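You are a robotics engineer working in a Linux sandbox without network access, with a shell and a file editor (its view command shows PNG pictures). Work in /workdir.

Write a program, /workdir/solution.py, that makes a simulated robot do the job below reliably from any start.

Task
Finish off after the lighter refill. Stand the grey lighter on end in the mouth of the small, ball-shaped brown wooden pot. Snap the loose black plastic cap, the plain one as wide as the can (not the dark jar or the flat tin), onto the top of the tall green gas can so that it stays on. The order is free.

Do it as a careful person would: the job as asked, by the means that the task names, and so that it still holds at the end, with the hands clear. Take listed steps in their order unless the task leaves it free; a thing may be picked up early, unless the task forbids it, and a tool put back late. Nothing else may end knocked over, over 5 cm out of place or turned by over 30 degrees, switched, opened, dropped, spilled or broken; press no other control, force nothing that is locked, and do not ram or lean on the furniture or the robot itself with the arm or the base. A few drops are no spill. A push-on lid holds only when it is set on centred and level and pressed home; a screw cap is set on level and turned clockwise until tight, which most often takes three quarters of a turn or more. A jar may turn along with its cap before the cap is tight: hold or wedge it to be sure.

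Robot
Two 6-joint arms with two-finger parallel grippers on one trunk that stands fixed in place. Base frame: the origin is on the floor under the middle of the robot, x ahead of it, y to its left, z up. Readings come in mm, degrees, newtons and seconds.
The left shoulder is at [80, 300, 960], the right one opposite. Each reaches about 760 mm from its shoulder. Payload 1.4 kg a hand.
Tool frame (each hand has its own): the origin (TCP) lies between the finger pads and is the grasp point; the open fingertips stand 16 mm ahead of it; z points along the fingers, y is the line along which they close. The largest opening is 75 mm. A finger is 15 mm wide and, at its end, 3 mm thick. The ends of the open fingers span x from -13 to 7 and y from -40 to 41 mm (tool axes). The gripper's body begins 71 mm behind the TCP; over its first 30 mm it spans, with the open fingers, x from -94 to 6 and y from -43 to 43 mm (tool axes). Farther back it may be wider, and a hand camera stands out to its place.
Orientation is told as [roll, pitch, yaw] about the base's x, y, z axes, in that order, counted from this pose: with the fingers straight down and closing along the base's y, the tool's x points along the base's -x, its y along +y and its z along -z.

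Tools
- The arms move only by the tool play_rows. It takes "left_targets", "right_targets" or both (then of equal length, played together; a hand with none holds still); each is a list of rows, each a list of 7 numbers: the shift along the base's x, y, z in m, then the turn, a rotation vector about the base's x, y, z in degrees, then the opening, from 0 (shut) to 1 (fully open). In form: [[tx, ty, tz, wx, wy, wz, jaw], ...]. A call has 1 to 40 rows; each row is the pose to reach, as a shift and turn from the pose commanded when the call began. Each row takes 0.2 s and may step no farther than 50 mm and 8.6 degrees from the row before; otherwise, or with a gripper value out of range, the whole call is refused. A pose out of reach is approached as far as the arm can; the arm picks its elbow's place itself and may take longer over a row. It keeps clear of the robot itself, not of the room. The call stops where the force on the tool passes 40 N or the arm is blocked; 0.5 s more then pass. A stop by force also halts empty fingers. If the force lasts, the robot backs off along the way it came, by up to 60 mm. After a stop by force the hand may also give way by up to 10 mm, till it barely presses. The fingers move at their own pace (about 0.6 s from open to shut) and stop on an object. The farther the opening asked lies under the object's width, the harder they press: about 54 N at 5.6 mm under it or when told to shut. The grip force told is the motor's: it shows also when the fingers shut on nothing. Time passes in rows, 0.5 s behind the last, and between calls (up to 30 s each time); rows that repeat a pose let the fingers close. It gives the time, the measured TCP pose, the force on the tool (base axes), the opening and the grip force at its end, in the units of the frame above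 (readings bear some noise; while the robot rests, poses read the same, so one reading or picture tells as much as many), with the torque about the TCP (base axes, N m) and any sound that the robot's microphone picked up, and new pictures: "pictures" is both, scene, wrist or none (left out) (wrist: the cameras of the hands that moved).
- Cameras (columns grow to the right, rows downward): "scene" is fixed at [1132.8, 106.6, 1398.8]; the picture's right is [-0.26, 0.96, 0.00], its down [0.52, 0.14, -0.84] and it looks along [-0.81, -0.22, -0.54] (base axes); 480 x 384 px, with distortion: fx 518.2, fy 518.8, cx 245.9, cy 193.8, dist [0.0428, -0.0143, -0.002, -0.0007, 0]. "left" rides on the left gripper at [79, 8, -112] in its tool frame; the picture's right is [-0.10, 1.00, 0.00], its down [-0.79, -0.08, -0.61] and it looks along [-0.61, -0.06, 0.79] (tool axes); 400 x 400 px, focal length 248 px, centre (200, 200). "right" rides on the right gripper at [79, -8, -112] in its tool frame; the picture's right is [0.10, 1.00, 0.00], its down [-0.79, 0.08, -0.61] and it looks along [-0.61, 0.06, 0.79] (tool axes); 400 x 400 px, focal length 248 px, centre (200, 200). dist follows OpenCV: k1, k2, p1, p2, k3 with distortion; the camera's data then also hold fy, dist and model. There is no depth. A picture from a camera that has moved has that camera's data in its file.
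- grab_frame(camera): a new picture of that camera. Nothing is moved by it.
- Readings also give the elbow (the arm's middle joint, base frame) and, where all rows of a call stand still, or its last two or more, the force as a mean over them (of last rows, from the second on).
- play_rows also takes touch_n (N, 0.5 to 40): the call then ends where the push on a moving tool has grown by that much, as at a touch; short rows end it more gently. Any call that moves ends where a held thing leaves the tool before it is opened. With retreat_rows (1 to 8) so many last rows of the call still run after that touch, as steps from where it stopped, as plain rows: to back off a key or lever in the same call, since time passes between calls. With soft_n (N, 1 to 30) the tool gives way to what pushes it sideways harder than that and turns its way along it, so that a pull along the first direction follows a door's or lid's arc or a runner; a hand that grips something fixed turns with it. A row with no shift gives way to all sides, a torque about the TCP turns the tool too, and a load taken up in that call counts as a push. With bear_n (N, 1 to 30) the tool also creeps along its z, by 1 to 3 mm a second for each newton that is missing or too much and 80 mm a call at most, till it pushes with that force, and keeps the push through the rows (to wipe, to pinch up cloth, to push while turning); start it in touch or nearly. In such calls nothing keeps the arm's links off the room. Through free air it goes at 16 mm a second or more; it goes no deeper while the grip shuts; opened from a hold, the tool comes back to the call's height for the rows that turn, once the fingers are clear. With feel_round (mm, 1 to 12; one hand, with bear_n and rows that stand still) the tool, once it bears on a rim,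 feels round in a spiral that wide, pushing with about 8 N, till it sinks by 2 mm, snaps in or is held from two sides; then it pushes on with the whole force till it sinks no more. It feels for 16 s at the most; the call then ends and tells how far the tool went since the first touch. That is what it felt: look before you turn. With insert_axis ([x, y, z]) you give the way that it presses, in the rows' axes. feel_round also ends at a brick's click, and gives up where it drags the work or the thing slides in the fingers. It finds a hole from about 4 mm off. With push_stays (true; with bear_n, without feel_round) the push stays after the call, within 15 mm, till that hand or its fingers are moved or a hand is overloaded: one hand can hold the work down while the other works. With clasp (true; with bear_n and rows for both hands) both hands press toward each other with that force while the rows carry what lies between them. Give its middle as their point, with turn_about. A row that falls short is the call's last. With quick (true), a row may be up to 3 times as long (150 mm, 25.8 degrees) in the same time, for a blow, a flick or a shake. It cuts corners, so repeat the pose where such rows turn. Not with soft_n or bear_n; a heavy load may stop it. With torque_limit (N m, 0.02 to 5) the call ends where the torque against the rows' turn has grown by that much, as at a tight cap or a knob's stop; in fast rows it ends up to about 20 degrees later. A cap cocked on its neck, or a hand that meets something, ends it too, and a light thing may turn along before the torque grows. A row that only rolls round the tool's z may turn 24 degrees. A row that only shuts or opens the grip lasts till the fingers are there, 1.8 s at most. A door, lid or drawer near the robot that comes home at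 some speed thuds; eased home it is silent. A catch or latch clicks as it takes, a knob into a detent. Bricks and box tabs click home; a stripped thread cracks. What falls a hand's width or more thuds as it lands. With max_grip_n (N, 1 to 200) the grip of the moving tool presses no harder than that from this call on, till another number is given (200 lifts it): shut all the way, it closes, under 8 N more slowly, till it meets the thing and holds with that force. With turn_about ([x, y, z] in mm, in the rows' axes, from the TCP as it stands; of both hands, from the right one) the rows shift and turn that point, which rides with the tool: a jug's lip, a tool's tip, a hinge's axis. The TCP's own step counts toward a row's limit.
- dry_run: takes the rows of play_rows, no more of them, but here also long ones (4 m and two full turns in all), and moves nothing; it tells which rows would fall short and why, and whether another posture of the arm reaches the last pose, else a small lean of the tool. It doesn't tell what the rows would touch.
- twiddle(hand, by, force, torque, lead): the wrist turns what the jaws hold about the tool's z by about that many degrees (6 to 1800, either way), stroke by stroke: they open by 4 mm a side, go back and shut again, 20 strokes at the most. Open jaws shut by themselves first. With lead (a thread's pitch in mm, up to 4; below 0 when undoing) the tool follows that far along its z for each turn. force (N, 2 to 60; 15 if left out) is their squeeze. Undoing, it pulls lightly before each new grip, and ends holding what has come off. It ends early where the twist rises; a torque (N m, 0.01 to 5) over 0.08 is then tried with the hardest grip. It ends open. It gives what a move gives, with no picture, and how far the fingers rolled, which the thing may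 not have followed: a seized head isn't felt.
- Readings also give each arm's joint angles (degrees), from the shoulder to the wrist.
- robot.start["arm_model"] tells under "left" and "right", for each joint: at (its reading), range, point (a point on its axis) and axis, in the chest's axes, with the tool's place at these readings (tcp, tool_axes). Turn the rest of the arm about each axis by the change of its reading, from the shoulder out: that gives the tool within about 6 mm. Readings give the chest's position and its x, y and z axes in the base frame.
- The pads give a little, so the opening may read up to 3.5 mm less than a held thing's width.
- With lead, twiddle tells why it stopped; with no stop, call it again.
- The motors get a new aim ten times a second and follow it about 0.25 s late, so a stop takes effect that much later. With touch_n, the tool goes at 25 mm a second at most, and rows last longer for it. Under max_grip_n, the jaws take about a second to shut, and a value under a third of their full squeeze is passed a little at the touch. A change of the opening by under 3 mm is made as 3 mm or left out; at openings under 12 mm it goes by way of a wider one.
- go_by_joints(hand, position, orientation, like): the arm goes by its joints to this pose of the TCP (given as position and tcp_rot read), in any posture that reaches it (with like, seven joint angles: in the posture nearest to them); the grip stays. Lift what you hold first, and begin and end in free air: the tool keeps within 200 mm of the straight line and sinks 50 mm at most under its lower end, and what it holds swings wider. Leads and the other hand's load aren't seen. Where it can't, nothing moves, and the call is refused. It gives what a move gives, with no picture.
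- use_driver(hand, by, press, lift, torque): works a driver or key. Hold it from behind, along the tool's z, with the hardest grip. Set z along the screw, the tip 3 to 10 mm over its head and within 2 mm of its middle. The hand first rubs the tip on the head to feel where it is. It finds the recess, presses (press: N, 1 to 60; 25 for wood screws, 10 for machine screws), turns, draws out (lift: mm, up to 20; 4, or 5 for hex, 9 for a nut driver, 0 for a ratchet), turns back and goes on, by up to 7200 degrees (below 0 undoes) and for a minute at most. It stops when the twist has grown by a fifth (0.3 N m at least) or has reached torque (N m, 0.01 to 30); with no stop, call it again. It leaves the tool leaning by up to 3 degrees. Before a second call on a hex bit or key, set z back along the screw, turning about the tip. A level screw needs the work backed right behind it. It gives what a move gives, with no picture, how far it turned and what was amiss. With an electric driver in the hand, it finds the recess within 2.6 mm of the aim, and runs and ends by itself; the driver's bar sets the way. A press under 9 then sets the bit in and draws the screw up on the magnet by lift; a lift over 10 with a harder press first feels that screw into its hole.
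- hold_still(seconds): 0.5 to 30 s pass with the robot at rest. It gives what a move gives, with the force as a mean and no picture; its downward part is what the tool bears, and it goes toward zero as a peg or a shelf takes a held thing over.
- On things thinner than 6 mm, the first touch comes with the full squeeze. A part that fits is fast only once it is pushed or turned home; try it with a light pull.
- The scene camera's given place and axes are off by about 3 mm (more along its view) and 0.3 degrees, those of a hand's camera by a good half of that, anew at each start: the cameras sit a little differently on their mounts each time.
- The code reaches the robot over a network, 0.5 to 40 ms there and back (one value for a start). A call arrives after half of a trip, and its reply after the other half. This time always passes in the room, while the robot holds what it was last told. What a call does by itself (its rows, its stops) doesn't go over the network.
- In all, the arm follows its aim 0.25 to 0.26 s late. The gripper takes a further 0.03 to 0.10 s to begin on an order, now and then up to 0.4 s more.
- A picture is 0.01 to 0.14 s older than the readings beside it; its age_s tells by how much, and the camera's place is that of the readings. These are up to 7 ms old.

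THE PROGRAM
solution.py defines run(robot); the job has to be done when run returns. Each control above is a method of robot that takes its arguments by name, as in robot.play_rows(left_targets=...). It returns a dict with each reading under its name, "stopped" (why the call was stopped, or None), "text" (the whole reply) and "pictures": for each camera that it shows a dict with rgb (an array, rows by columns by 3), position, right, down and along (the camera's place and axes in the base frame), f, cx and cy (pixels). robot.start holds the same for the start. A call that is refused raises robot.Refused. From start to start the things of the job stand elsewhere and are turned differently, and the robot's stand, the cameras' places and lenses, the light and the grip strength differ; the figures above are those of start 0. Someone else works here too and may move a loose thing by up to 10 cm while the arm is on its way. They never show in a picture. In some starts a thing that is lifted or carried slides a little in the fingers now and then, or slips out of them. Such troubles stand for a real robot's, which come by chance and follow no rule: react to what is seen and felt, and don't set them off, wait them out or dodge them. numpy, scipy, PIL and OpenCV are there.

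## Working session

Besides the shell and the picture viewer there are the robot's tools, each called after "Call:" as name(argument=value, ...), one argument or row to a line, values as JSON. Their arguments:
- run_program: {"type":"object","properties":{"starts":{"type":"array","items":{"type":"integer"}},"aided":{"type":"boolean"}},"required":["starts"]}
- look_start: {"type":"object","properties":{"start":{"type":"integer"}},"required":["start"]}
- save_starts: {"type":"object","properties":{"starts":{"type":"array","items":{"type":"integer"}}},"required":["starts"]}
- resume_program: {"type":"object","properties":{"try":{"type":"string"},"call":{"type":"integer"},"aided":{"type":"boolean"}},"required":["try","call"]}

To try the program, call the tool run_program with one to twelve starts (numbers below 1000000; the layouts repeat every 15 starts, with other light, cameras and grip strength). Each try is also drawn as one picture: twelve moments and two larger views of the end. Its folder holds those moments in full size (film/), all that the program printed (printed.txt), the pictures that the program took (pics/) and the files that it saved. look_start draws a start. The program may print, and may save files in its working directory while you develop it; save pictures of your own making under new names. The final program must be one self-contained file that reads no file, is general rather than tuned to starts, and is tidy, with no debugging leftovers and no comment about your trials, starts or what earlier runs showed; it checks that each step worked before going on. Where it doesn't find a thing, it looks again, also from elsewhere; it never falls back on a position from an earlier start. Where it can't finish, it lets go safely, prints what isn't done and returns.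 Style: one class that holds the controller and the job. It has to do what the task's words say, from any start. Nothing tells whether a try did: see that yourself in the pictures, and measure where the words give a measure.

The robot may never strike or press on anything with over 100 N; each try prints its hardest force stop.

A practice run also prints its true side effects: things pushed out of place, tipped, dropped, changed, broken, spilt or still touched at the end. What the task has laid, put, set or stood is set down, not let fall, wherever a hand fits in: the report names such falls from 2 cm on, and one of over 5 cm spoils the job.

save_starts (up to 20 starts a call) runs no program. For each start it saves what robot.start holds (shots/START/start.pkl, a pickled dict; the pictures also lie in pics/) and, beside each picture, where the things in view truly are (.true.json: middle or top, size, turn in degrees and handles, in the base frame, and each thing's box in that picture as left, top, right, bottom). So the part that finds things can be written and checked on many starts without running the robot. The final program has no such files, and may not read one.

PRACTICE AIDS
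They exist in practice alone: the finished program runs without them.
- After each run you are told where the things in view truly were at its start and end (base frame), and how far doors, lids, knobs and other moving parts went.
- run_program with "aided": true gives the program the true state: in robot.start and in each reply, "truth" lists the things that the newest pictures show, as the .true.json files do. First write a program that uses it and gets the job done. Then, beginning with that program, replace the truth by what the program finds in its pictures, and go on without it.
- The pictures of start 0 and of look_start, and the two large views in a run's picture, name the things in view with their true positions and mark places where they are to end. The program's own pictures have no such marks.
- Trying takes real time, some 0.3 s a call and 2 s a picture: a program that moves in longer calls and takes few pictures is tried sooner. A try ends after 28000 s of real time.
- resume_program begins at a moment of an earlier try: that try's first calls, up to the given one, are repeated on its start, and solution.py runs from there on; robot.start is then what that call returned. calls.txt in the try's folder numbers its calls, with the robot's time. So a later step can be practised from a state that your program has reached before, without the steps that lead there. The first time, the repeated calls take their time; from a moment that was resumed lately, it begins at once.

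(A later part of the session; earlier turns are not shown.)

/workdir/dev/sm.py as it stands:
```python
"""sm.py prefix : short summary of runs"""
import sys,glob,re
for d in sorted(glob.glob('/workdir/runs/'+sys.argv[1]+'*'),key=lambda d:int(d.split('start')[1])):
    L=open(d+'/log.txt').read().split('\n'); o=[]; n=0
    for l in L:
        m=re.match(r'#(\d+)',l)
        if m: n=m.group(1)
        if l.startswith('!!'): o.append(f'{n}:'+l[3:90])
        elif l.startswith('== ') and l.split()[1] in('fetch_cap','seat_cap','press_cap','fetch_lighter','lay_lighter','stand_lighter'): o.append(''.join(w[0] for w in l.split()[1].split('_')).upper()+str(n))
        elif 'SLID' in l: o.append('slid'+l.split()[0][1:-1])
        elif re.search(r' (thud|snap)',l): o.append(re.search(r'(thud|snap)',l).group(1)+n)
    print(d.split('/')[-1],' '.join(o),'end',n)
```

```bash
cd /workdir; python3 dev/sm.py 034; head -90 runs/034_start268846/log.txt | cut -c1-170
```

```text
034_start268846 FL0 LL17 FL24 33:Setback: the lighter is not where it was. FL33 48:Setback: the lighter is not to be seen. FL48 61:Setback: the lighter is not where it was. FL61 75:Setback: the lighter is not where it was. FL75 90:Setback: the lighter is not to be seen. FL90 slid110 SL109 FC123 slid137 SC136 PC149 snap160 end 164
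034_start376953 FL0 9:Setback: the lighter is not where it was. FL9 LL27 FL34 SL47 FC66 slid84 SC83 PC101 snap110 end 114
034_start556796 FL0 LL17 FL24 SL37 slid41 FC53 SC66 slid69 PC79 snap88 end 92
034_start654150 FL0 LL19 FL25 slid43 SL42 slid46 FC60 slid75 SC74 slid77 slid79 78:Setback: the can is not where it was. SC78 PC96 snap105 end 109
034_start684699 FL0 LL19 FL25 SL40 FC52 slid65 SC64 PC86 snap95 end 99
034_start724985 FL0 LL19 FL25 SL38 FC52 SC66 PC82 snap91 end 95
034_start776843 FL0 LL19 FL26 SL39 slid42 FC53 SC65 slid69 slid73 PC85 snap94 end 98
034_start778817 FL0 LL21 FL27 SL44 slid48 slid50 FC60 68:Setback: the way to the cap is blocked. FC68 SC77 slid81 PC95 snap104 end 108
034_start834814 FL0 LL17 FL24 SL39 slid43 FC57 slid70 SC69 slid81 PC85 snap94 end 98
034_start883387 FL0 LL17 FL24 slid38 SL37 slid40 FC53 SC65 slid69 slid73 slid79 PC81 snap90 end 94
034_start968125 FL0 LL17 slid21 FL24 SL37 slid41 FC53 SC70 PC86 snap95 end 99
034_start989226 FL0 LL19 FL26 SL41 FC57 SC69 72:Setback: the cap slipped out of the fingers. PC72 75:Setback: the cap is not on the can. FC75 SC85 slid89 PC99 snap110 end 114
   [1 scene] search can ok merit 0.92 m 0.92 sh 1.00 sur 0.6 tw [-2.7, -6.2, -10.4] at [499.8, 111.0, 869.0]
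   [1 scene] search cap ok merit 0.99 m 0.99 sh 1.00 sur 0.3 tw [-2.1, -10.6, 9.4] at [598.8, -52.5, 778.5]
   [1 scene] search pot ok merit 0.85 m 0.85 sh 1.00 sur 0.8 tw [8.9, 4.8, -20.7] at [583.6, -284.4, 785.0]
   [1 scene] search torch ok merit 0.92 m 0.92 sh 1.00 sur 0.6 tw [-13.1, -32.4, 15.0] at [664.0, 13.5, 818.4]
== fetch_lighter []
== find ['lighter']
== overlook ['right']
#2 t=6.2 play_rows right n=22  [403.2, -15.8, 993.1] [0.0, -17.5, 39.4] w 75.0 F [-4.1, -4.5, -3.0]   | miss [-2.9, -0.8, -1.8]
   [3 right] track cap ok merit 0.99 m 0.99 sh 1.00 sur 0.8 tw [-2.5, 14.1, 1.0] at [598.3, -51.2, 778.5]
   [3 right] track can ok merit 0.85 m 0.85 sh 1.00 sur 0.9 tw [0.4, 0.0, -1.4] at [501.3, 113.9, 869.0]
   [3 right] search lighter ok merit 0.82 m 0.82 sh 1.00 sur 0.5 tw [-5.8, -13.1, -0.0] at [480.1, 45.8, 767.3] hd 4.9
== seek_spots []
== overlook ['right']
#4 t=13.1 play_rows right n=18  [431.8, -270.4, 999.2] [1.6, -12.3, 4.1] w 75.0 F [3.6, 1.9, 1.8]   | miss [-1.0, 1.8, 1.2]
   [5 right] track cap ok merit 0.99 m 0.99 sh 0.74 sur 1.2 tw [1.0, -8.2, 0.0] at [598.9, -51.2, 778.5]
   [5 right] track pot ok merit 0.92 m 0.92 sh 1.00 sur 1.4 tw [1.7, -2.9, -1.8] at [582.4, -283.9, 785.0]
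== take ['right', 'lighter']
#6 t=15.9 play_rows right n=3 {'max_grip_n': 200} [431.4, -270.5, 999.2] [1.7, -12.3, 3.9] w 38.1 F [4.2, 0.5, 1.6]   | miss [-0.8, -0.3, -0.3]
#7 t=21.1 play_rows right n=23  [447.8, 45.4, 844.6] [1.2, -51.7, 4.9] w 38.1 F [0.0, 0.3, 2.1]   | miss [-0.6, 0.1, -0.6]
   [8 right] track lighter ok merit 0.91 m 0.91 sh 1.00 sur 0.3 tw [-0.0, 0.3, 0.1] at [476.7, 43.7, 767.3] hd 5.1
#9 t=23.1 play_rows right n=5  [472.6, 46.8, 804.3] [2.6, -52.2, 3.4] w 38.1 F [-3.4, -2.1, 2.0]   | miss [1.6, -1.6, -0.3]
   [10 right] track lighter ok merit 0.95 m 0.95 sh 1.00 sur 0.8 tw [1.0, -0.3, 0.4] at [476.6, 43.8, 767.3] hd 5.0
#11 t=24.8 play_rows right n=3  [474.1, 48.0, 785.1] [3.2, -52.4, 2.9] w 38.1 F [-0.5, 1.2, 1.5]   | miss [2.4, 0.4, 1.1]
   [12 right] track lighter ok merit 0.90 m 0.90 sh 0.86 sur 0.9 tw [-0.2, 0.1, 0.2] at [476.5, 43.6, 767.3] hd 4.9
== settle ['right']
   [13 right] track lighter ok merit 0.91 m 0.91 sh 0.86 sur 0.9 tw [0.2, -0.0, 0.0] at [476.6, 43.5, 767.3] hd 4.9
#14 t=26.7 play_rows right n=2  [472.1, 49.5, 779.8] [3.7, -52.1, 2.9] w 38.1 F [-1.2, -0.3, 2.1]   | miss [0.0, 2.1, 0.0]
   [15 right] track lighter ok merit 0.95 m 0.95 sh 0.73 sur 1.2 tw [-0.9, -0.0, 0.2] at [476.5, 43.5, 767.3] hd 4.9
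#16 t=29.4 play_rows right n=3 {'max_grip_n': 20} [471.8, 49.9, 779.5] [4.0, -52.2, 2.6] w 23.8 F [-2.3, -2.3, 3.1]   | miss [-0.4, 0.6, -0.1]
#17 t=30.7 play_rows right n=4  [471.1, 50.1, 808.0] [3.9, -51.9, 2.9] w 23.8 F [1.0, 0.1, -3.0]   | miss [-0.1, -0.2, -1.6]
   [18] grip lighter merit 0.88 steady 0.75 tw [-0.4, 11.4, 0.1, 3.3, -0.2, -7.6]  foot [28.4, 0.0, -21.0] pitch 142.4 
== lay_lighter ['right']
== set_down ['right']
#19 t=37.9 play_rows right n=31  [477.3, -267.1, 835.9] [0.3, -53.5, 91.0] w 23.8 F [0.9, -0.2, 1.3]   | miss [-0.2, -1.2, 0.2]
#20 t=38.8 play_rows right n=2  [474.7, -265.6, 812.0] [0.1, -54.1, 91.0] w 23.8 F [0.5, 0.4, 1.1]   | miss [-1.7, 0.5, -3.6]
   [21] grip lighter merit 1.00 steady 0.81 tw [-0.5, -0.8, 1.2, 1.2, -1.2, -1.6]  foot [28.7, -0.1, -20.9] pitch 142.3 
   [21 right] track can NO merit 0.00 m 0.25 sh 0.19 sur 5.5 tw [32.8, -18.1, -6.4] at [497.2, 111.2, 869.0]
   [21 right] track cap ok merit 0.92 m 0.92 sh 1.00 sur 1.1 tw [0.9, 4.7, -4.9] at [597.8, -51.3, 778.5]
   [21 right] track pot NO merit 0.09 m 0.52 sh 0.19 sur 0.8 tw [1.4, -1.0, -0.6] at [582.8, -285.1, 785.0]
#22 t=42.3 play_rows right n=8  [475.2, -262.9, 777.4] [-0.2, -53.7, 91.0] w 23.8 F [0.3, -0.9, 4.0]   | miss [-0.6, 2.6, 2.8]
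== release ['right']
#23 t=44.1 play_rows right n=3 {'max_grip_n': 200} [474.5, -263.2, 778.1] [0.2, -53.8, 90.6] w 44.0 F [-2.7, 1.1, -0.1]   | miss [-1.1, -0.5, 0.9]
#24 t=46.1 play_rows right n=7  [475.0, -277.4, 827.9] [0.3, -53.8, 90.4] w 44.0 F [-0.5, 1.7, -2.4]   | miss [0.6, 0.7, -5.0]
   [25 right] track lighter ok merit 0.75 m 0.75 sh 1.00 sur 1.8 tw [-1.6, 0.5, 3.6] at [469.8, -258.6, 767.3] hd 91.2
== fetch_lighter []
== find ['lighter']
== take ['right', 'lighter']
#26 t=48.2 play_rows right n=3 {'max_grip_n': 200} [475.6, -277.4, 829.2] [-0.2, -53.8, 90.8] w 37.8 F [0.7, -0.2, -1.8]   | miss [0.4, -0.1, 1.3]
#27 t=52.8 play_rows right n=20  [472.5, -236.4, 840.0] [0.3, 22.4, 91.3] w 37.8 F [-1.0, -0.2, 1.8]   | miss [0.3, 0.9, -1.0]
   [28 right] track lighter ok merit 0.93 m 0.93 sh 1.00 sur 0.8 tw [-1.1, -0.0, 2.1] at [469.3, -258.2, 767.3] hd 91.1
#29 t=54.4 play_rows right n=4  [470.8, -236.0, 797.7] [0.9, 23.3, 91.6] w 37.8 F [-0.3, 0.1, 0.7]   | miss [-2.0, -0.1, -4.0]
   [30 right] track lighter ok merit 0.73 m 0.93 sh 0.97 sur 0.5 tw [-0.3, -0.0, 1.2] at [469.4, -258.1, 767.3] hd 91.2
#31 t=55.9 play_rows right n=3  [470.5, -237.8, 777.5] [0.9, 23.3, 91.2] w 37.8 F [-1.3, -1.2, 0.6]   | miss [-1.3, -2.6, -3.9]
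   [32 right] track lighter NO merit 0.50 m 0.93 sh 0.84 sur 1.6 tw [-0.1, -2.0, 1.0] at [469.4, -258.1, 767.3] hd 91.2
#33 t=57.3 hold_still right n=0 {'seconds': 0.5} [470.4, -237.6, 777.4] [0.9, 23.3, 91.2] w 37.8 F [-1.0, 0.0, 1.3]  
   [34 right] track lighter NO merit 0.45 m 0.93 sh 0.84 sur 0.8 tw [-0.5, -2.0, 1.2] at [469.4, -258.1, 767.3] hd 91.2
   [34 right] search lighter NO merit 0.07 m 0.61 sh 0.88 sur 0.7 tw [-0.0, -0.4, 2.2] at [469.4, -258.1, 767.3] hd 91.2
!! Setback: the lighter is not where it was.
== fetch_lighter []
== find ['lighter']
== overlook ['right']
#35 t=63.7 play_rows right n=20  [399.8, -297.6, 994.9] [1.0, -9.4, 0.2] w 37.8 F [2.9, 0.8, 0.6]   | miss [-0.9, -1.9, -1.6]
#36 t=65.1 play_rows right n=3 {'max_grip_n': 200} [399.7, -297.6, 994.9] [1.0, -9.4, 0.1] w 75.0 F [3.1, -0.3, 1.2]   | miss [-0.0, 0.1, 0.0]
   [37 right] track cap ok merit 0.99 m 0.99 sh 0.71 sur 0.4 tw [-2.4, -2.7, 1.4] at [595.8, -53.2, 778.5]
   [37 right] track pot ok merit 0.93 m 0.93 sh 1.00 sur 0.8 tw [2.3, -0.7, -2.9] at [581.0, -286.5, 785.0]
   [37 right] search lighter NO merit 0.43 m 0.66 sh 1.00 sur 0.3 tw [-0.1, 0.0, -1.3]
== overlook ['right']
#38 t=69.1 play_rows right n=6  [436.6, -299.5, 993.4] [1.0, -12.4, -0.3] w 75.0 F [-2.9, 1.3, -0.3]   | miss [1.7, -0.7, -2.9]
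   [39 right] track cap ok merit 0.99 m 0.99 sh 1.00 sur 0.3 tw [-0.2, -1.0, 1.1] at [595.7, -53.1, 778.5]
   [39 right] track pot ok merit 0.94 m 0.94 sh 1.00 sur 0.6 tw [2.6, 0.0, -2.7] at [581.1, -286.6, 785.0]
   [39 right] search lighter NO merit 0.54 m 0.74 sh 1.00 sur 0.2 tw [0.0, 0.0, -0.8]
== overlook ['right']
#40 t=74.0 play_rows right n=10  [525.7, -300.7, 994.6] [1.9, -21.9, -0.4] w 75.0 F [-3.1, 1.1, -0.9]   | miss [0.4, -1.0, -2.4]
   [41 right] track cap ok merit 0.99 m 0.99 sh 0.61 sur 0.4 tw [1.2, -0.7, 0.3] at [595.3, -53.8, 778.5]
   [41 right] track pot ok merit 0.89 m 0.89 sh 1.00 sur 1.0 tw [3.0, -0.1, -3.0] at [580.9, -287.0, 785.0]
   [41 right] search lighter NO merit 0.01 m 0.39 sh 1.00 sur 0.2 tw [6.7, 6.4, 0.1]
== overlook ['right']
#42 t=79.5 play_rows right n=13  [437.9, -142.5, 994.0] [1.2, -12.5, 22.8] w 75.0 F [2.3, -0.7, -0.8]   | miss [-3.2, -0.9, -2.5]
   [43 right] track can ok merit 0.95 m 0.95 sh 0.60 sur 1.3 tw [-2.5, 3.4, 1.4] at [496.2, 109.6, 869.0]
   [43 right] track cap ok merit 0.99 m 0.99 sh 1.00 sur 0.5 tw [0.3, 0.6, 0.7] at [595.5, -53.5, 778.5]
   [43 right] track pot ok merit 0.94 m 0.94 sh 1.00 sur 0.6 tw [1.9, -1.1, -2.1] at [580.9, -286.9, 785.0]
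   [43 right] search lighter NO merit 0.28 m 0.69 sh 1.00 sur 0.3 tw [-6.9, -13.8, 0.8]
== overlook ['right']
#44 t=84.0 play_rows right n=6  [514.1, -155.2, 996.2] [1.5, -24.4, 17.6] w 75.0 F [-6.4, -1.0, -2.3]   | miss [0.0, -1.2, -1.9]
   [45 right] track can NO merit 0.03 m 0.99 sh 0.16 sur 0.9 tw [2.6, -1.4, -0.5] at [496.4, 109.7, 869.0]
   [45 right] track cap ok merit 0.99 m 0.99 sh 1.00 sur 1.0 tw [2.5, -1.8, -0.3] at [595.6, -53.3, 778.5]
   [45 right] track pot ok merit 0.85 m 0.85 sh 0.79 sur 0.7 tw [1.0, -0.7, -3.0] at [580.9, -286.8, 785.0]
   [45 right] search lighter NO merit 0.18 m 0.50 sh 1.00 sur 0.4 tw [1.9, -3.4, 1.9]
== overlook ['right']
#46 t=90.5 play_rows right n=13  [416.1, -7.0, 995.1] [1.0, -21.5, 39.8] w 75.0 F [4.0, 2.4, 1.3]   | miss [-1.1, -1.7, -2.0]
```

```bash
cd /workdir; python3 dev/sh.py 034_start268846 4 1.2 3 25 28 30 32 37 39 43; cp v/a.png v/b.png; sed -n 5,34p runs/034_start376953/log.txt | cut -c1-170;  python3 dev/sh.py 034_start376953 4 1.2 3-26
```

```text
== fetch_lighter []
== find ['lighter']
== overlook ['right']
#2 t=6.1 play_rows right n=22  [398.4, -12.6, 991.8] [0.3, -17.2, 40.0] w 74.9 F [-3.3, -3.9, -2.7]   | miss [-3.2, 0.3, -3.6]
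   [3 right] track can ok merit 0.72 m 0.72 sh 1.00 sur 2.1 tw [10.9, 18.4, 0.4] at [491.7, 113.3, 869.0]
   [3 right] track pot NO merit 0.04 m 0.30 sh 0.21 sur 1.3 tw [-7.7, -1.4, -6.0] at [630.5, -174.7, 785.0]
   [3 right] search lighter ok merit 0.74 m 0.74 sh 1.00 sur 0.4 tw [-3.6, -2.1, -0.8] at [466.1, 34.5, 767.3] hd 6.2
== seek_spots []
== overlook ['right']
#4 t=13.3 play_rows right n=19  [454.3, -272.8, 986.7] [0.9, -12.7, 4.1] w 74.9 F [3.6, 0.7, 0.7]   | miss [1.6, 0.8, -0.2]
   [5 right] track pot ok merit 0.71 m 0.71 sh 0.91 sur 2.5 tw [-5.8, 2.2, -14.3] at [630.0, -171.3, 785.0]
== take ['right', 'lighter']
#6 t=15.8 play_rows right n=3 {'max_grip_n': 200} [453.2, -272.8, 986.8] [1.0, -12.7, 4.1] w 38.0 F [3.9, 1.6, 0.8]   | miss [-1.1, -0.8, -0.1]
#7 t=20.9 play_rows right n=23  [430.2, 31.9, 835.8] [1.8, -48.6, 5.5] w 38.0 F [-0.4, -0.1, 1.5]   | miss [-1.4, 2.1, 0.1]
   [8 right] track lighter NO merit 0.35 m 0.87 sh 1.00 sur 7.3 tw [11.3, 12.0, 0.4] at [466.0, 36.0, 767.3] hd 4.3
#9 t=22.3 hold_still right n=0 {'seconds': 0.5} [430.1, 31.9, 835.7] [1.8, -48.6, 5.6] w 38.0 F [0.3, -0.6, 1.7]  
   [10 right] track lighter NO merit 0.30 m 0.75 sh 1.00 sur 7.5 tw [9.8, 11.8, 1.2] at [465.9, 35.8, 767.3] hd 4.2
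   [10 right] search lighter NO merit 0.49 m 0.85 sh 1.00 sur 0.9 tw [0.0, 0.0, -0.6] at [465.9, 35.8, 767.3] hd 4.2
!! Setback: the lighter is not where it was.
== fetch_lighter []
== find ['lighter']
== overlook ['right']
#11 t=28.0 play_rows right n=17  [368.7, -23.4, 986.6] [0.2, -14.3, 45.0] w 38.0 F [-3.2, -2.4, -3.1]   | miss [1.0, 0.0, -0.8]
#12 t=30.2 play_rows right n=3 {'max_grip_n': 200} [368.3, -23.0, 986.8] [0.2, -14.3, 45.1] w 74.9 F [-0.1, 0.5, 0.6]   | miss [-0.3, 0.3, -0.0]
   [13 right] track can ok merit 0.73 m 0.73 sh 0.90 sur 1.8 tw [-6.9, -9.4, 1.8] at [494.9, 113.9, 869.0]
   [13 right] search lighter ok merit 0.80 m 0.80 sh 1.00 sur 0.4 tw [-0.2, 3.1, -0.3] at [472.9, 44.3, 767.3] hd 4.6
== seek_spots []
== overlook ['right']
#14 t=36.6 play_rows right n=19  [437.9, -278.9, 990.0] [-0.7, -13.9, 5.8] w 74.9 F [2.2, 0.6, 2.3]   | miss [1.7, -1.3, 1.1]
   [15 right] track pot ok merit 0.78 m 0.78 sh 0.87 sur 1.6 tw [2.0, 3.1, -10.3] at [634.0, -172.4, 785.0]
```

View /workdir/v/b.png

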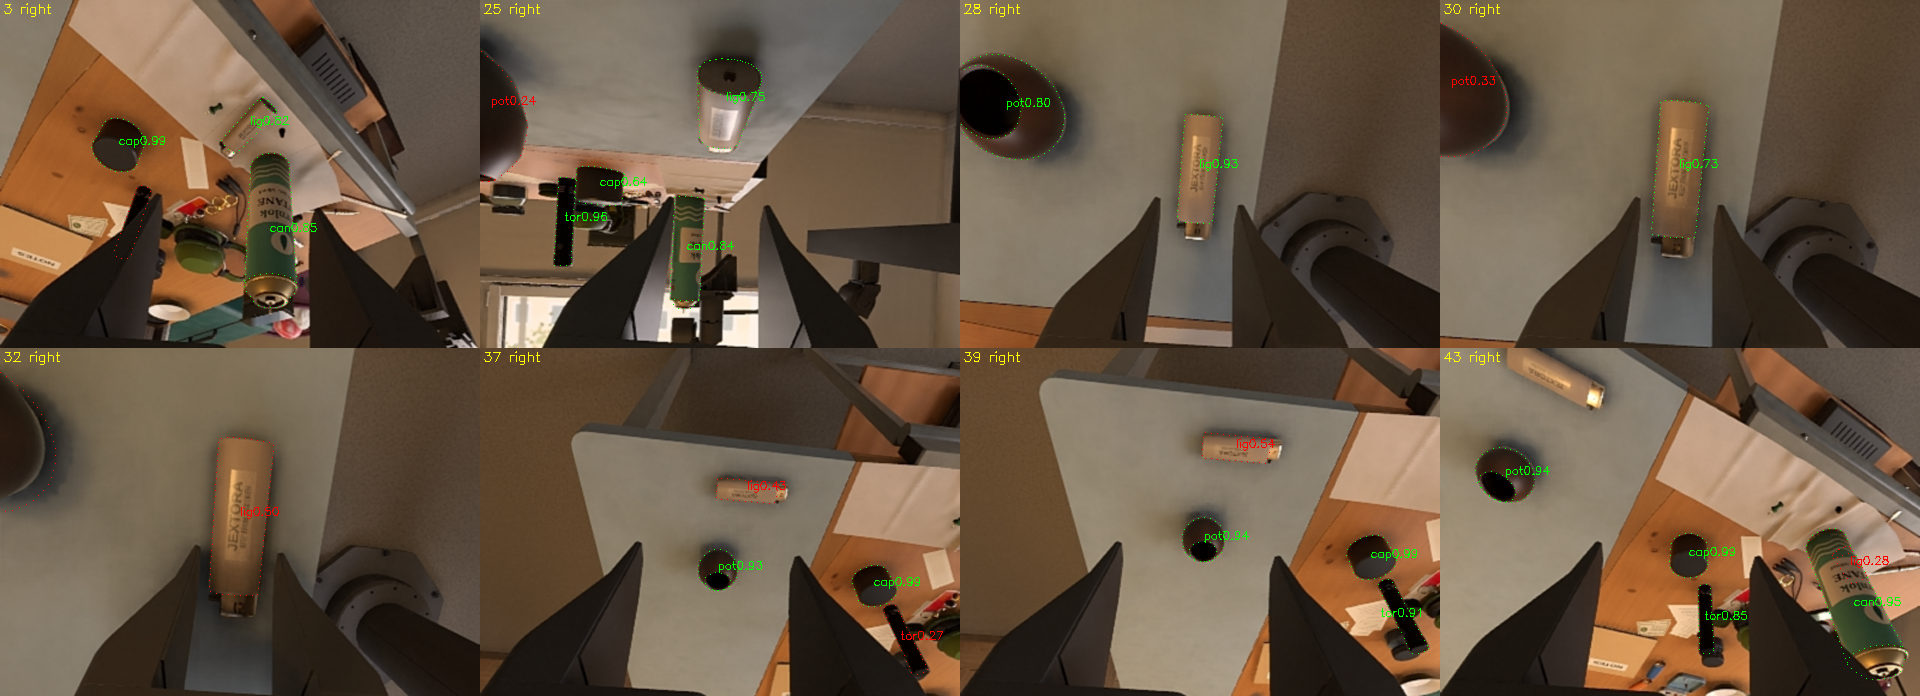

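View /workdir/v/a.png

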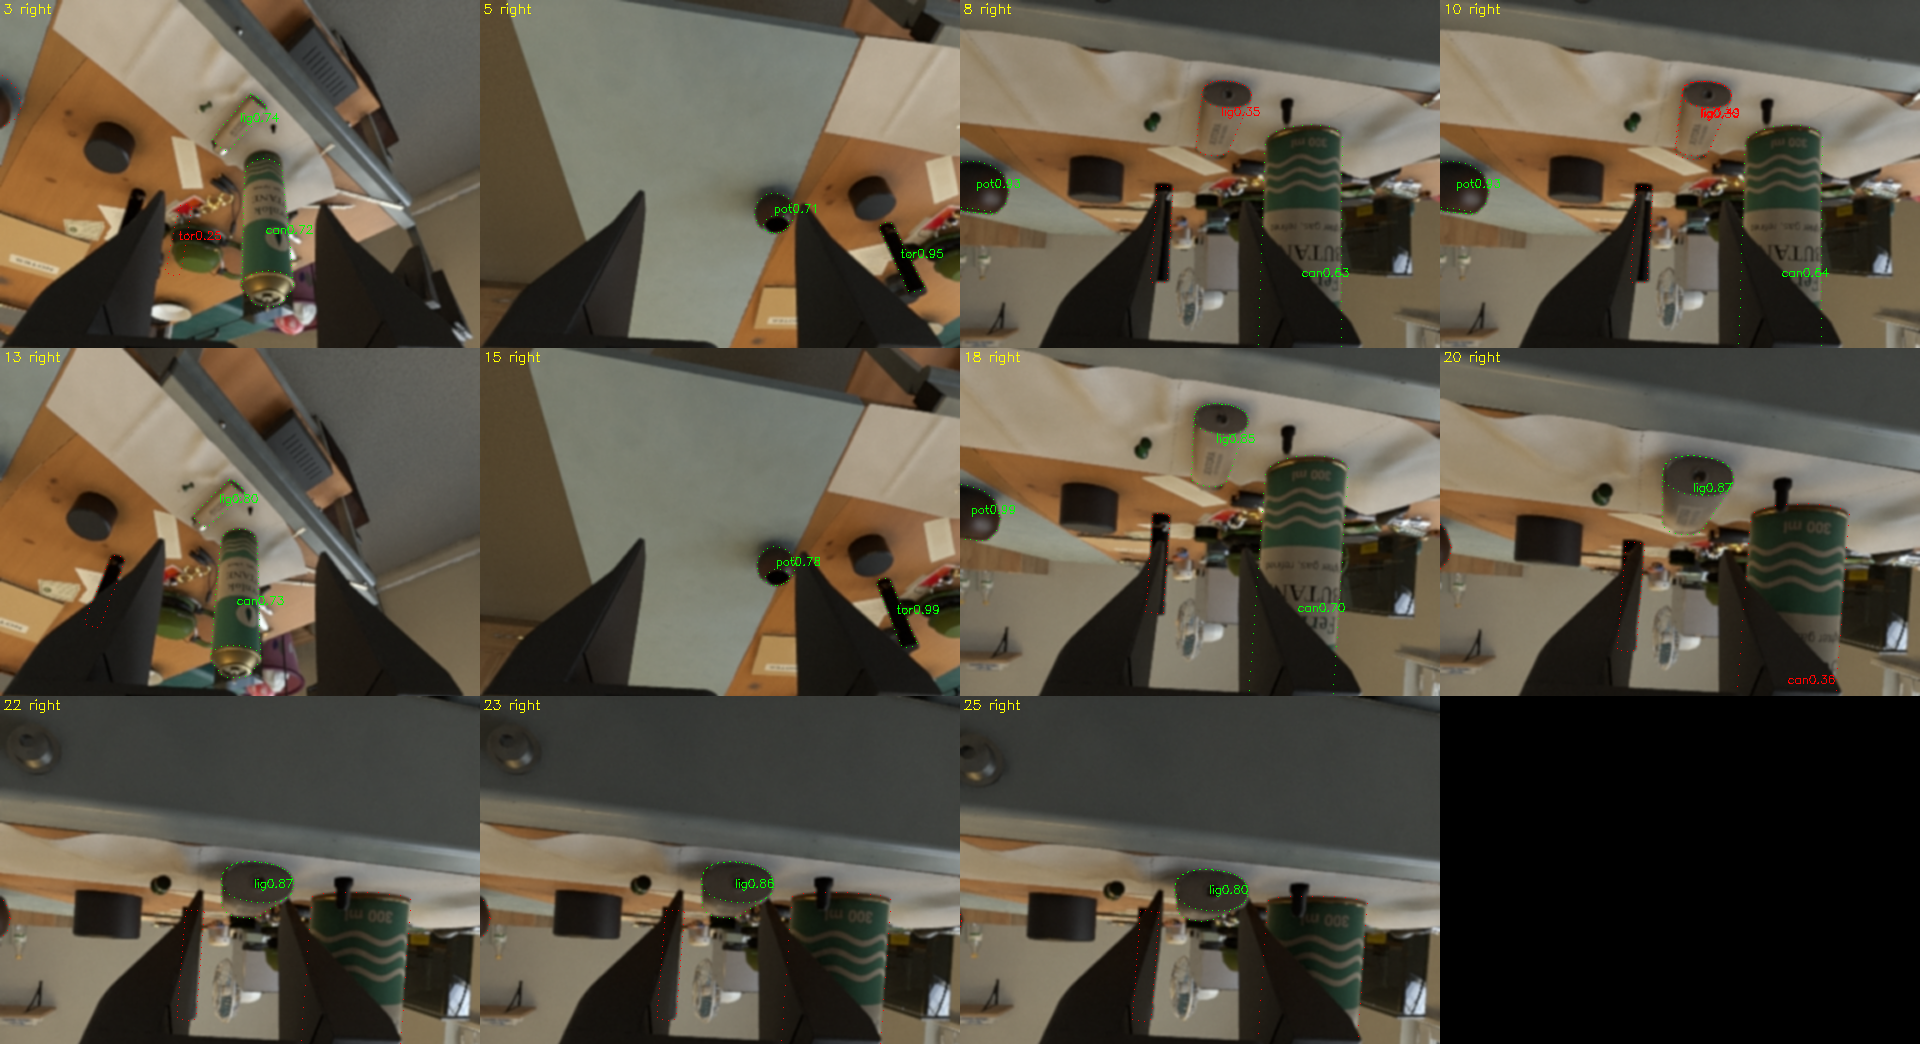

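```bash
cd /workdir; head -4 runs/034_start376953/log.txt | cut -c1-170; sed -n 35,200p runs/034_start376953/log.txt | grep -v "^==" | cut -c1-150 | head -40; grep -n "fetch_cap" -A100 runs/034_start376953/log.txt | grep -v "==" | cut -c1-175 | head -80
```

```text
   [1 scene] search can ok merit 0.83 m 0.83 sh 1.00 sur 0.6 tw [26.8, 9.4, 4.6] at [494.8, 114.9, 869.0]
   [1 scene] search cap NO merit 0.75 m 0.75 sh 1.00 sur 0.4 tw [21.0, 7.5, 2.7]
   [1 scene] search pot ok merit 0.94 m 0.94 sh 1.00 sur 0.7 tw [5.8, 6.0, -10.4] at [632.0, -173.5, 785.0]
   [1 scene] search torch ok merit 0.97 m 0.97 sh 0.83 sur 1.0 tw [-16.6, -11.8, 12.8] at [661.7, 17.7, 818.4]
#16 t=39.2 play_rows right n=3 {'max_grip_n': 200} [437.9, -279.1, 990.0] [-0.7, -13.9, 5.9] w 38.0 F [2.9, 0.5, 0.2]   | miss [-0.4, -0.2, -0.5]
#17 t=44.6 play_rows right n=24  [439.1, 39.1, 839.0] [-0.7, -52.1, 7.0] w 38.0 F [-1.7, -1.3, 2.0]   | miss [-1.4, -0.2, 0.6]
   [18 right] track lighter ok merit 0.85 m 0.85 sh 1.00 sur 3.2 tw [5.9, 3.6, -0.6] at [476.0, 47.1, 767.3] hd 5.5
#19 t=46.5 play_rows right n=5  [472.1, 43.5, 801.7] [-1.4, -52.5, 7.8] w 38.0 F [-3.3, -2.1, 1.6]   | miss [0.2, -1.8, -1.8]
   [20 right] track lighter ok merit 0.87 m 0.87 sh 1.00 sur 1.7 tw [3.3, -0.5, 0.4] at [476.3, 47.3, 767.3] hd 5.4
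#21 t=48.1 play_rows right n=3  [473.4, 42.5, 781.2] [-1.3, -52.5, 7.6] w 38.0 F [0.2, -0.2, 2.7]   | miss [-0.1, -1.1, -1.3]
   [22 right] track lighter ok merit 0.87 m 0.87 sh 0.85 sur 0.6 tw [0.4, 0.4, -0.1] at [476.4, 47.3, 767.3] hd 5.4
   [23 right] track lighter ok merit 0.86 m 0.86 sh 0.85 sur 0.5 tw [0.2, 0.1, -0.0] at [476.5, 47.3, 767.3] hd 5.4
#24 t=49.8 play_rows right n=2  [473.8, 46.9, 778.8] [-0.6, -53.2, 7.8] w 38.0 F [1.3, 1.1, 1.8]   | miss [-0.9, 2.6, -0.4]
   [25 right] track lighter ok merit 0.80 m 0.80 sh 0.83 sur 1.8 tw [-0.3, 1.9, 0.1] at [476.5, 47.4, 767.3] hd 5.4
#26 t=52.3 play_rows right n=3 {'max_grip_n': 20} [472.9, 47.7, 777.9] [-0.2, -53.2, 7.7] w 24.1 F [-3.7, -3.8, 1.8]   | miss [-0.4, 0.7, -0.4]
#27 t=53.7 play_rows right n=4  [473.3, 47.3, 806.7] [-0.2, -53.2, 7.7] w 24.1 F [1.0, 0.3, -2.6]   | miss [-0.2, -0.1, -1.3]
   [28] grip lighter merit 0.73 steady 0.66 tw [-1.4, -2.8, -0.6, 4.2, 0.1, -8.1]  foot [27.3, 0.4, -20.5] pitch 142.2 
#29 t=60.7 play_rows right n=31  [477.4, -265.6, 829.2] [-3.9, -51.8, 96.4] w 24.1 F [-0.5, 0.2, 1.4]   | miss [0.1, 0.4, -0.9]
#30 t=62.1 play_rows right n=2  [472.2, -264.7, 804.8] [-3.6, -52.9, 96.2] w 24.1 F [-3.3, 2.3, -0.1]   | miss [-3.7, 1.2, -3.9]
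   [31] grip lighter merit 0.98 steady 0.78 tw [0.6, 0.5, -0.5, 0.7, 0.9, -1.9]  foot [27.0, 1.2, -20.8] pitch 142.4 
   [31 right] track can NO merit 0.00 m 0.61 sh 0.27 sur 3.6 tw [-22.8, -3.5, -3.8] at [495.8, 115.4, 869.0]
   [31 right] track pot ok merit 0.66 m 0.66 sh 0.41 sur 0.3 tw [1.1, 1.0, 0.4] at [634.1, -172.1, 785.0]
#32 t=64.8 play_rows right n=7  [473.5, -264.6, 777.1] [-3.5, -54.2, 95.1] w 24.1 F [-1.2, 0.8, 4.7]   | miss [-0.5, 1.2, 5.8]
#33 t=66.5 play_rows right n=3 {'max_grip_n': 200} [472.9, -263.9, 777.8] [-3.2, -54.3, 94.9] w 43.9 F [-2.8, 1.7, 1.5]   | miss [-0.5, 0.1, 0.5]
#34 t=68.5 play_rows right n=7  [475.6, -278.3, 826.4] [-4.2, -54.6, 95.7] w 43.9 F [0.5, 1.4, -1.7]   | miss [1.9, 0.6, -6.4]
   [35 right] track lighter ok merit 0.69 m 0.69 sh 1.00 sur 3.0 tw [-1.8, 0.4, 4.5] at [470.6, -258.2, 767.3] hd 90.9
#36 t=70.4 play_rows right n=3 {'max_grip_n': 200} [476.2, -278.7, 827.5] [-4.4, -54.6, 95.9] w 38.0 F [0.1, 0.5, -1.9]   | miss [0.7, -0.1, 1.5]
#37 t=75.0 play_rows right n=20  [470.6, -238.8, 842.1] [0.4, 22.4, 92.5] w 38.0 F [-3.7, -2.7, 1.5]   | miss [-0.7, 0.7, -0.6]
   [38 right] track lighter ok merit 0.88 m 0.88 sh 1.00 sur 1.3 tw [-2.7, -1.3, 3.1] at [469.9, -258.7, 767.3] hd 91.2
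#39 t=76.6 play_rows right n=4  [467.2, -240.5, 801.4] [0.5, 23.3, 93.1] w 38.0 F [-2.7, -1.5, 1.5]   | miss [-1.6, -0.2, -1.3]
   [40 right] track lighter ok merit 0.86 m 0.86 sh 0.86 sur 0.7 tw [0.8, 0.8, 0.9] at [469.9, -258.6, 767.3] hd 91.4
#41 t=77.8 play_rows right n=3  [466.8, -242.4, 781.1] [0.7, 23.1, 93.0] w 38.0 F [-1.8, -0.2, 1.0]   | miss [-2.2, -2.7, -1.2]
   [42 right] track lighter ok merit 0.88 m 0.88 sh 0.84 sur 1.2 tw [0.7, -1.4, 0.2] at [469.9, -258.8, 767.3] hd 91.4
   [43 right] track lighter ok merit 0.89 m 0.89 sh 0.84 sur 0.6 tw [0.1, -0.3, 0.1] at [469.9, -258.8, 767.3] hd 91.4
#44 t=79.0 play_rows right n=2  [470.8, -240.5, 778.3] [-0.5, 22.5, 92.6] w 38.0 F [3.7, 2.4, -1.2]   | miss [0.9, -0.7, -1.0]
   [45 right] track lighter ok merit 0.85 m 0.85 sh 1.00 sur 1.7 tw [1.6, 0.2, -0.8] at [470.0, -258.7, 767.3] hd 91.4
#46 t=81.3 play_rows right n=3 {'max_grip_n': 20} [470.3, -240.6, 777.0] [-0.4, 22.5, 92.9] w 24.4 F [-0.2, -0.4, 0.8]   | miss [-0.3, 0.3, -0.6]
#47 t=82.7 play_rows right n=4  [469.9, -240.0, 806.5] [-0.3, 22.3, 92.9] w 24.4 F [-0.1, 0.5, -1.4]   | miss [-0.3, 0.7, -0.7]
   [48] grip lighter merit 0.80 steady 0.79 tw [-0.0, 0.9, -1.0, 0.5, 0.3, -0.4]  foot [50.7, 0.4, 33.7] pitch 66.7 
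#49 t=89.0 play_rows right n=27  [568.4, -190.1, 884.3] [-3.6, -67.6, 17.3] w 24.4 F [0.6, 0.6, 2.7]   | miss [-0.2, 0.6, -1.6]
   [50] grip lighter merit 0.72 steady 0.61 tw [0.5, -2.1, -0.5, 0.8, -0.5, 0.8]  foot [51.0, -0.3, 33.7] pitch 66.7 
   [50 right] track pot ok merit 0.98 m 0.98 sh 0.44 sur 1.5 tw [4.0, -2.8, -2.8] at [634.3, -172.6, 785.0]
#51 t=91.3 play_rows right n=7  [623.6, -177.7, 877.5] [-4.3, -67.4, 17.4] w 24.4 F [-4.6, -1.3, 1.3]   | miss [-1.6, 1.2, -2.4]
   [52] grip lighter merit 0.60 steady 0.65 tw [0.2, -1.9, -0.7, 3.0, -0.4, -1.3]  foot [50.8, -0.3, 33.7] pitch 66.7 
115-   [68 scene] track can ok merit 0.83 m 0.83 sh 1.00 sur 0.5 tw [4.7, 1.4, 4.8] at [496.2, 114.7, 869.0]
116-   [68 scene] track pot ok merit 0.70 m 0.72 sh 1.00 sur 0.4 tw [-3.7, -4.1, -4.9] at [634.3, -173.1, 785.0]
117-   [68 scene] search cap NO merit 0.72 m 0.72 sh 1.00 sur 0.2 tw [8.1, 6.9, 2.0]
119-#69 t=116.0 play_rows right n=15  [403.0, -12.1, 994.4] [-0.1, -18.8, 42.4] w 74.9 F [-1.1, -1.1, -2.2]   | miss [-2.6, -0.3, 2.2]
120-   [70 right] track can ok merit 0.65 m 0.65 sh 1.00 sur 0.6 tw [-1.8, -1.1, 3.3] at [496.5, 114.0, 869.0]
121-   [70 right] search cap ok merit 0.98 m 0.98 sh 1.00 sur 0.5 tw [-3.9, -1.2, -2.3] at [598.1, -49.7, 778.5]
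122-#71 t=121.0 play_rows right n=18  [343.6, -259.7, 958.9] [0.6, -9.1, 2.1] w 74.9 F [3.4, 0.9, 1.1]   | miss [0.6, 0.2, 3.1]
124-#72 t=125.2 play_rows left n=18  [389.8, 117.4, 995.7] [-0.4, -26.8, -28.5] w 74.9 F [2.5, -0.9, 0.7]   | miss [-1.1, -0.5, 0.6]
125-   [73 left] track cap ok merit 0.98 m 0.98 sh 1.00 sur 1.1 tw [14.7, -16.5, 12.3] at [598.4, -50.0, 778.5]
126-   [73 left] track pot ok merit 0.82 m 0.82 sh 0.70 sur 0.2 tw [1.1, -1.5, -1.2] at [634.4, -174.7, 785.0]
127-   [73 left] track can ok merit 0.74 m 0.74 sh 0.77 sur 0.7 tw [-3.5, -0.4, 2.3] at [497.2, 113.5, 869.0]
129-#74 t=133.6 play_rows left n=31  [568.5, -34.0, 870.4] [-1.0, -42.2, -32.9] w 74.9 F [-3.1, 2.0, 0.2]   | miss [-0.0, 2.1, -1.8]
130-   [75 left] track cap ok merit 0.97 m 0.97 sh 1.00 sur 0.8 tw [1.8, 1.0, -1.5] at [599.1, -49.8, 778.5]
131-#76 t=136.0 play_rows left n=7  [593.3, -52.4, 840.1] [-1.0, -44.3, -32.5] w 74.9 F [-7.0, 5.6, 0.0]   | miss [4.0, -5.8, 4.8]
132-   [77 left] track cap ok merit 0.96 m 0.96 sh 1.00 sur 1.3 tw [-0.7, -2.7, -0.8] at [598.8, -49.4, 778.5]
133-#78 t=137.8 play_rows left n=4  [600.2, -58.1, 801.0] [-0.9, -44.4, -32.3] w 74.9 F [-4.2, 3.0, 1.2]   | miss [3.5, -3.9, 4.5]
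135-   [79 left] track cap ok merit 0.97 m 0.97 sh 1.00 sur 1.1 tw [0.1, -1.6, -0.0] at [599.2, -49.4, 778.5]
136-#80 t=139.1 play_rows left n=2  [598.2, -57.4, 798.0] [-1.1, -43.3, -31.9] w 74.9 F [-2.3, 1.5, 0.8]   | miss [1.3, -0.9, -1.2]
137-   [81 left] track cap ok merit 0.95 m 0.95 sh 1.00 sur 0.6 tw [0.1, -0.5, -0.0] at [599.3, -49.4, 778.5]
138-#82 t=141.9 play_rows left n=3 {'max_grip_n': 8} [595.9, -55.9, 793.9] [-0.8, -42.7, -32.0] w 48.2 F [2.3, -1.3, 0.0]   | miss [-2.1, 1.1, -3.5]
139-#83 t=143.2 play_rows left n=4  [594.6, -54.5, 812.5] [-0.8, -41.6, -32.0] w 47.5 F [-1.3, 0.3, -2.4]   | miss [-0.7, 1.6, -11.1]
140-   [84] grip cap merit 0.96 steady 0.80 tw [0.3, 0.2, -0.1, -1.7, -0.1, -0.8] SLID foot [9.8, -0.1, 22.7] pitch 39.6 
143-#85 t=150.1 play_rows left n=31  [496.9, 109.4, 1047.7] [0.0, -43.6, -22.3] w 47.5 F [4.7, -3.3, 2.5]   | miss [3.0, -0.0, 9.8]
144-#86 t=151.3 play_rows left n=3  [492.0, 110.2, 1016.1] [-0.2, -43.2, -22.3] w 47.5 F [7.5, -3.2, 3.4]   | miss [-1.3, 0.6, 0.9]
145-   [87] grip cap merit 0.84 steady 0.85 tw [0.1, 0.4, 0.0, 0.3, -0.4, -0.0]  foot [9.9, -0.4, 22.8] pitch 39.7 
146-   [87 left] track can ok merit 0.71 m 0.71 sh 0.56 sur 0.7 tw [1.0, 2.3, 2.5] at [496.8, 114.2, 869.0]
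147-#88 t=153.4 play_rows left n=3  [493.8, 111.5, 997.9] [-0.4, -42.2, -22.5] w 52.5 F [-3.4, -0.1, 0.2]   | miss [-1.4, 0.2, -3.0]
148-   [89] grip cap merit 0.78 steady 0.77 tw [-0.0, -0.3, 0.0, 0.6, -0.3, -0.4]  foot [10.2, -0.3, 22.6] pitch 39.4 
149-   [89 left] track can ok merit 0.72 m 0.72 sh 0.54 sur 0.8 tw [0.5, 1.2, 0.3] at [497.0, 114.2, 869.0]
150-#90 t=155.1 play_rows left n=3  [495.2, 111.9, 985.3] [0.0, -42.1, -22.9] w 53.1 F [0.0, -0.6, 1.3]   | miss [-0.7, 0.5, -1.2]
152-   [91] grip cap merit 0.74 steady 0.64 tw [0.1, -0.8, -0.1, 0.4, -0.6, -0.3]  foot [10.1, -0.4, 22.5] pitch 39.4 
153-   [91 left] track can ok merit 0.75 m 0.75 sh 0.53 sur 0.4 tw [0.7, 0.2, 0.1] at [497.0, 114.2, 869.0]
154-#92 t=156.8 play_rows left n=3  [496.0, 110.4, 975.0] [0.6, -41.9, -23.8] w 53.1 F [0.5, -0.2, 1.8]   | miss [-0.9, -1.1, -3.8]
156-   [93] grip cap merit 0.80 steady 0.70 tw [-0.3, -0.1, 0.3, 0.7, -0.5, -1.0]  foot [9.9, -0.3, 22.5] pitch 39.5 
157-   [93 left] track can ok merit 0.72 m 0.72 sh 0.54 sur 1.3 tw [0.1, -1.8, -0.3] at [497.0, 114.2, 869.0]
158-#94 t=158.2 play_rows left n=2  [496.6, 111.6, 973.4] [0.2, -41.4, -23.5] w 53.1 F [-4.8, 2.2, -2.4]   | miss [0.1, 1.7, -4.8]
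159-   [95] grip cap merit 0.71 steady 0.59 tw [-2.0, 9.4, 2.2, 3.3, -0.5, 3.4]  foot [9.9, -0.1, 22.6] pitch 39.5 
160-   [95 left] track can ok merit 0.74 m 0.74 sh 0.54 sur 1.2 tw [0.5, 1.2, -0.2] at [497.1, 114.3, 869.0]
161-#96 t=159.7 play_rows left n=2  [496.7, 110.2, 977.3] [0.5, -41.7, -23.5] w 53.1 F [-0.4, -0.4, -3.1]   | miss [-0.1, -0.2, -0.7]
162-   [97] grip cap merit 0.80 steady 0.65 tw [-0.4, 0.2, 0.2, 1.0, -0.5, -1.3]  foot [9.9, -0.2, 22.6] pitch 39.5 
163-   [97 left] track can ok merit 0.70 m 0.70 sh 0.53 sur 1.3 tw [-0.9, -1.0, 0.5] at [497.0, 114.3, 869.0]
164-#98 t=161.3 play_rows left n=3  [497.5, 110.0, 974.4] [0.0, -42.2, -23.2] w 53.1 F [3.9, -1.8, 1.5]   | miss [1.5, 0.3, 3.9]
165-   [99] grip cap merit 0.78 steady 0.73 tw [-0.3, -0.3, 0.4, 1.2, -0.2, -0.4]  foot [10.5, -0.0, 22.8] pitch 39.4 
167-#100 t=162.8 play_rows left n=3 {'max_grip_n': 200} [497.0, 110.3, 973.5] [0.0, -42.1, -23.2] w 74.9 F [2.9, -1.3, 1.1]   | miss [-0.8, 0.3, -1.3]
168-#101 t=164.8 play_rows left n=7  [445.5, 131.0, 997.1] [-0.1, -42.1, -23.3] w 74.9 F [2.2, -1.1, 0.9]   | miss [-0.5, -1.4, -0.6]
170-   [102 left] track can ok merit 0.82 m 0.82 sh 0.80 sur 1.0 tw [-1.1, -0.4, 0.4] at [497.0, 114.3, 869.0]
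171-   ONCAN True merit 0.86
174-#103 t=169.0 play_rows left n=15  [473.2, 120.6, 1018.3] [-0.7, -26.9, -22.5] w 74.9 F [-4.4, 1.0, -2.7]   | miss [-0.7, 1.6, -5.5]
176-   [104 left] track can ok merit 0.71 m 0.71 sh 0.89 sur 0.7 tw [-0.6, 1.6, -1.9] at [496.9, 114.5, 869.0]
177-   ONCAN True merit 0.64
178-#105 t=171.1 play_rows left n=3 {'max_grip_n': 200} [474.0, 120.0, 1018.5] [-0.7, -26.5, -22.4] w 0.0 F [1.7, -1.1, 1.5]   | miss [0.7, -0.4, 0.6]
179-#106 t=172.8 play_rows left n=6  [499.3, 108.8, 1016.2] [-0.6, -26.9, -22.5] w 0.0 F [-6.4, 2.6, -3.4]   | miss [-1.3, -0.8, 0.4]
180-   [107 left] track can ok merit 0.68 m 0.68 sh 0.74 sur 0.5 tw [-0.3, 0.2, -1.8] at [496.8, 114.6, 869.0]
181-#108 t=174.6 play_rows left n=4  [499.6, 109.3, 1001.9] [-0.1, -26.6, -23.1] w 0.0 F [5.7, -2.2, 2.4]   | miss [-0.8, 0.2, -1.4]
183-   [109 left] track can ok merit 0.73 m 0.73 sh 0.74 sur 0.2 tw [-0.0, -0.2, -0.1] at [496.9, 114.6, 869.0]
184-#110 t=176.5 play_rows left n=5 {'quick': True} [500.2, 109.6, 1013.0] [0.2, -26.7, -23.2] w 0.0 F [-8.3, 3.7, -6.4]  snap | miss [0.9, 0.3, -0.8]
185-#111 t=178.1 play_rows left n=5  [472.5, 122.4, 1025.7] [-0.6, -27.6, -22.8] w 0.0 F [4.5, -2.2, 1.5]   | miss [-0.4, 2.0, 2.1]
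186-#112 t=179.6 play_rows left n=3 {'max_grip_n': 200} [472.6, 122.5, 1025.9] [-0.6, -27.8, -22.8] w 74.9 F [1.0, 0.0, -1.2]   | miss [-0.0, 0.0, 1.0]
188-   [113 left] track can ok merit 0.68 m 0.68 sh 0.87 sur 1.8 tw [2.0, 3.3, -2.7] at [497.0, 114.9, 869.0]
189-   ONCAN True merit 0.73
190-#114 t=183.7 play_rows left n=16  [349.1, 262.0, 963.8] [-0.3, -11.2, 0.0] w 74.9 F [3.1, -0.6, 1.3]   | miss [0.6, 2.4, 3.6]
191-   [115 scene] track can ok merit 0.61 m 0.61 sh 1.00 sur 2.1 tw [0.1, 1.0, 0.2] at [496.9, 115.4, 869.0]
192-   [115 scene] track pot ok merit 0.70 m 0.74 sh 1.00 sur 0.4 tw [-2.9, -3.0, -4.0] at [634.5, -174.0, 785.0]
```

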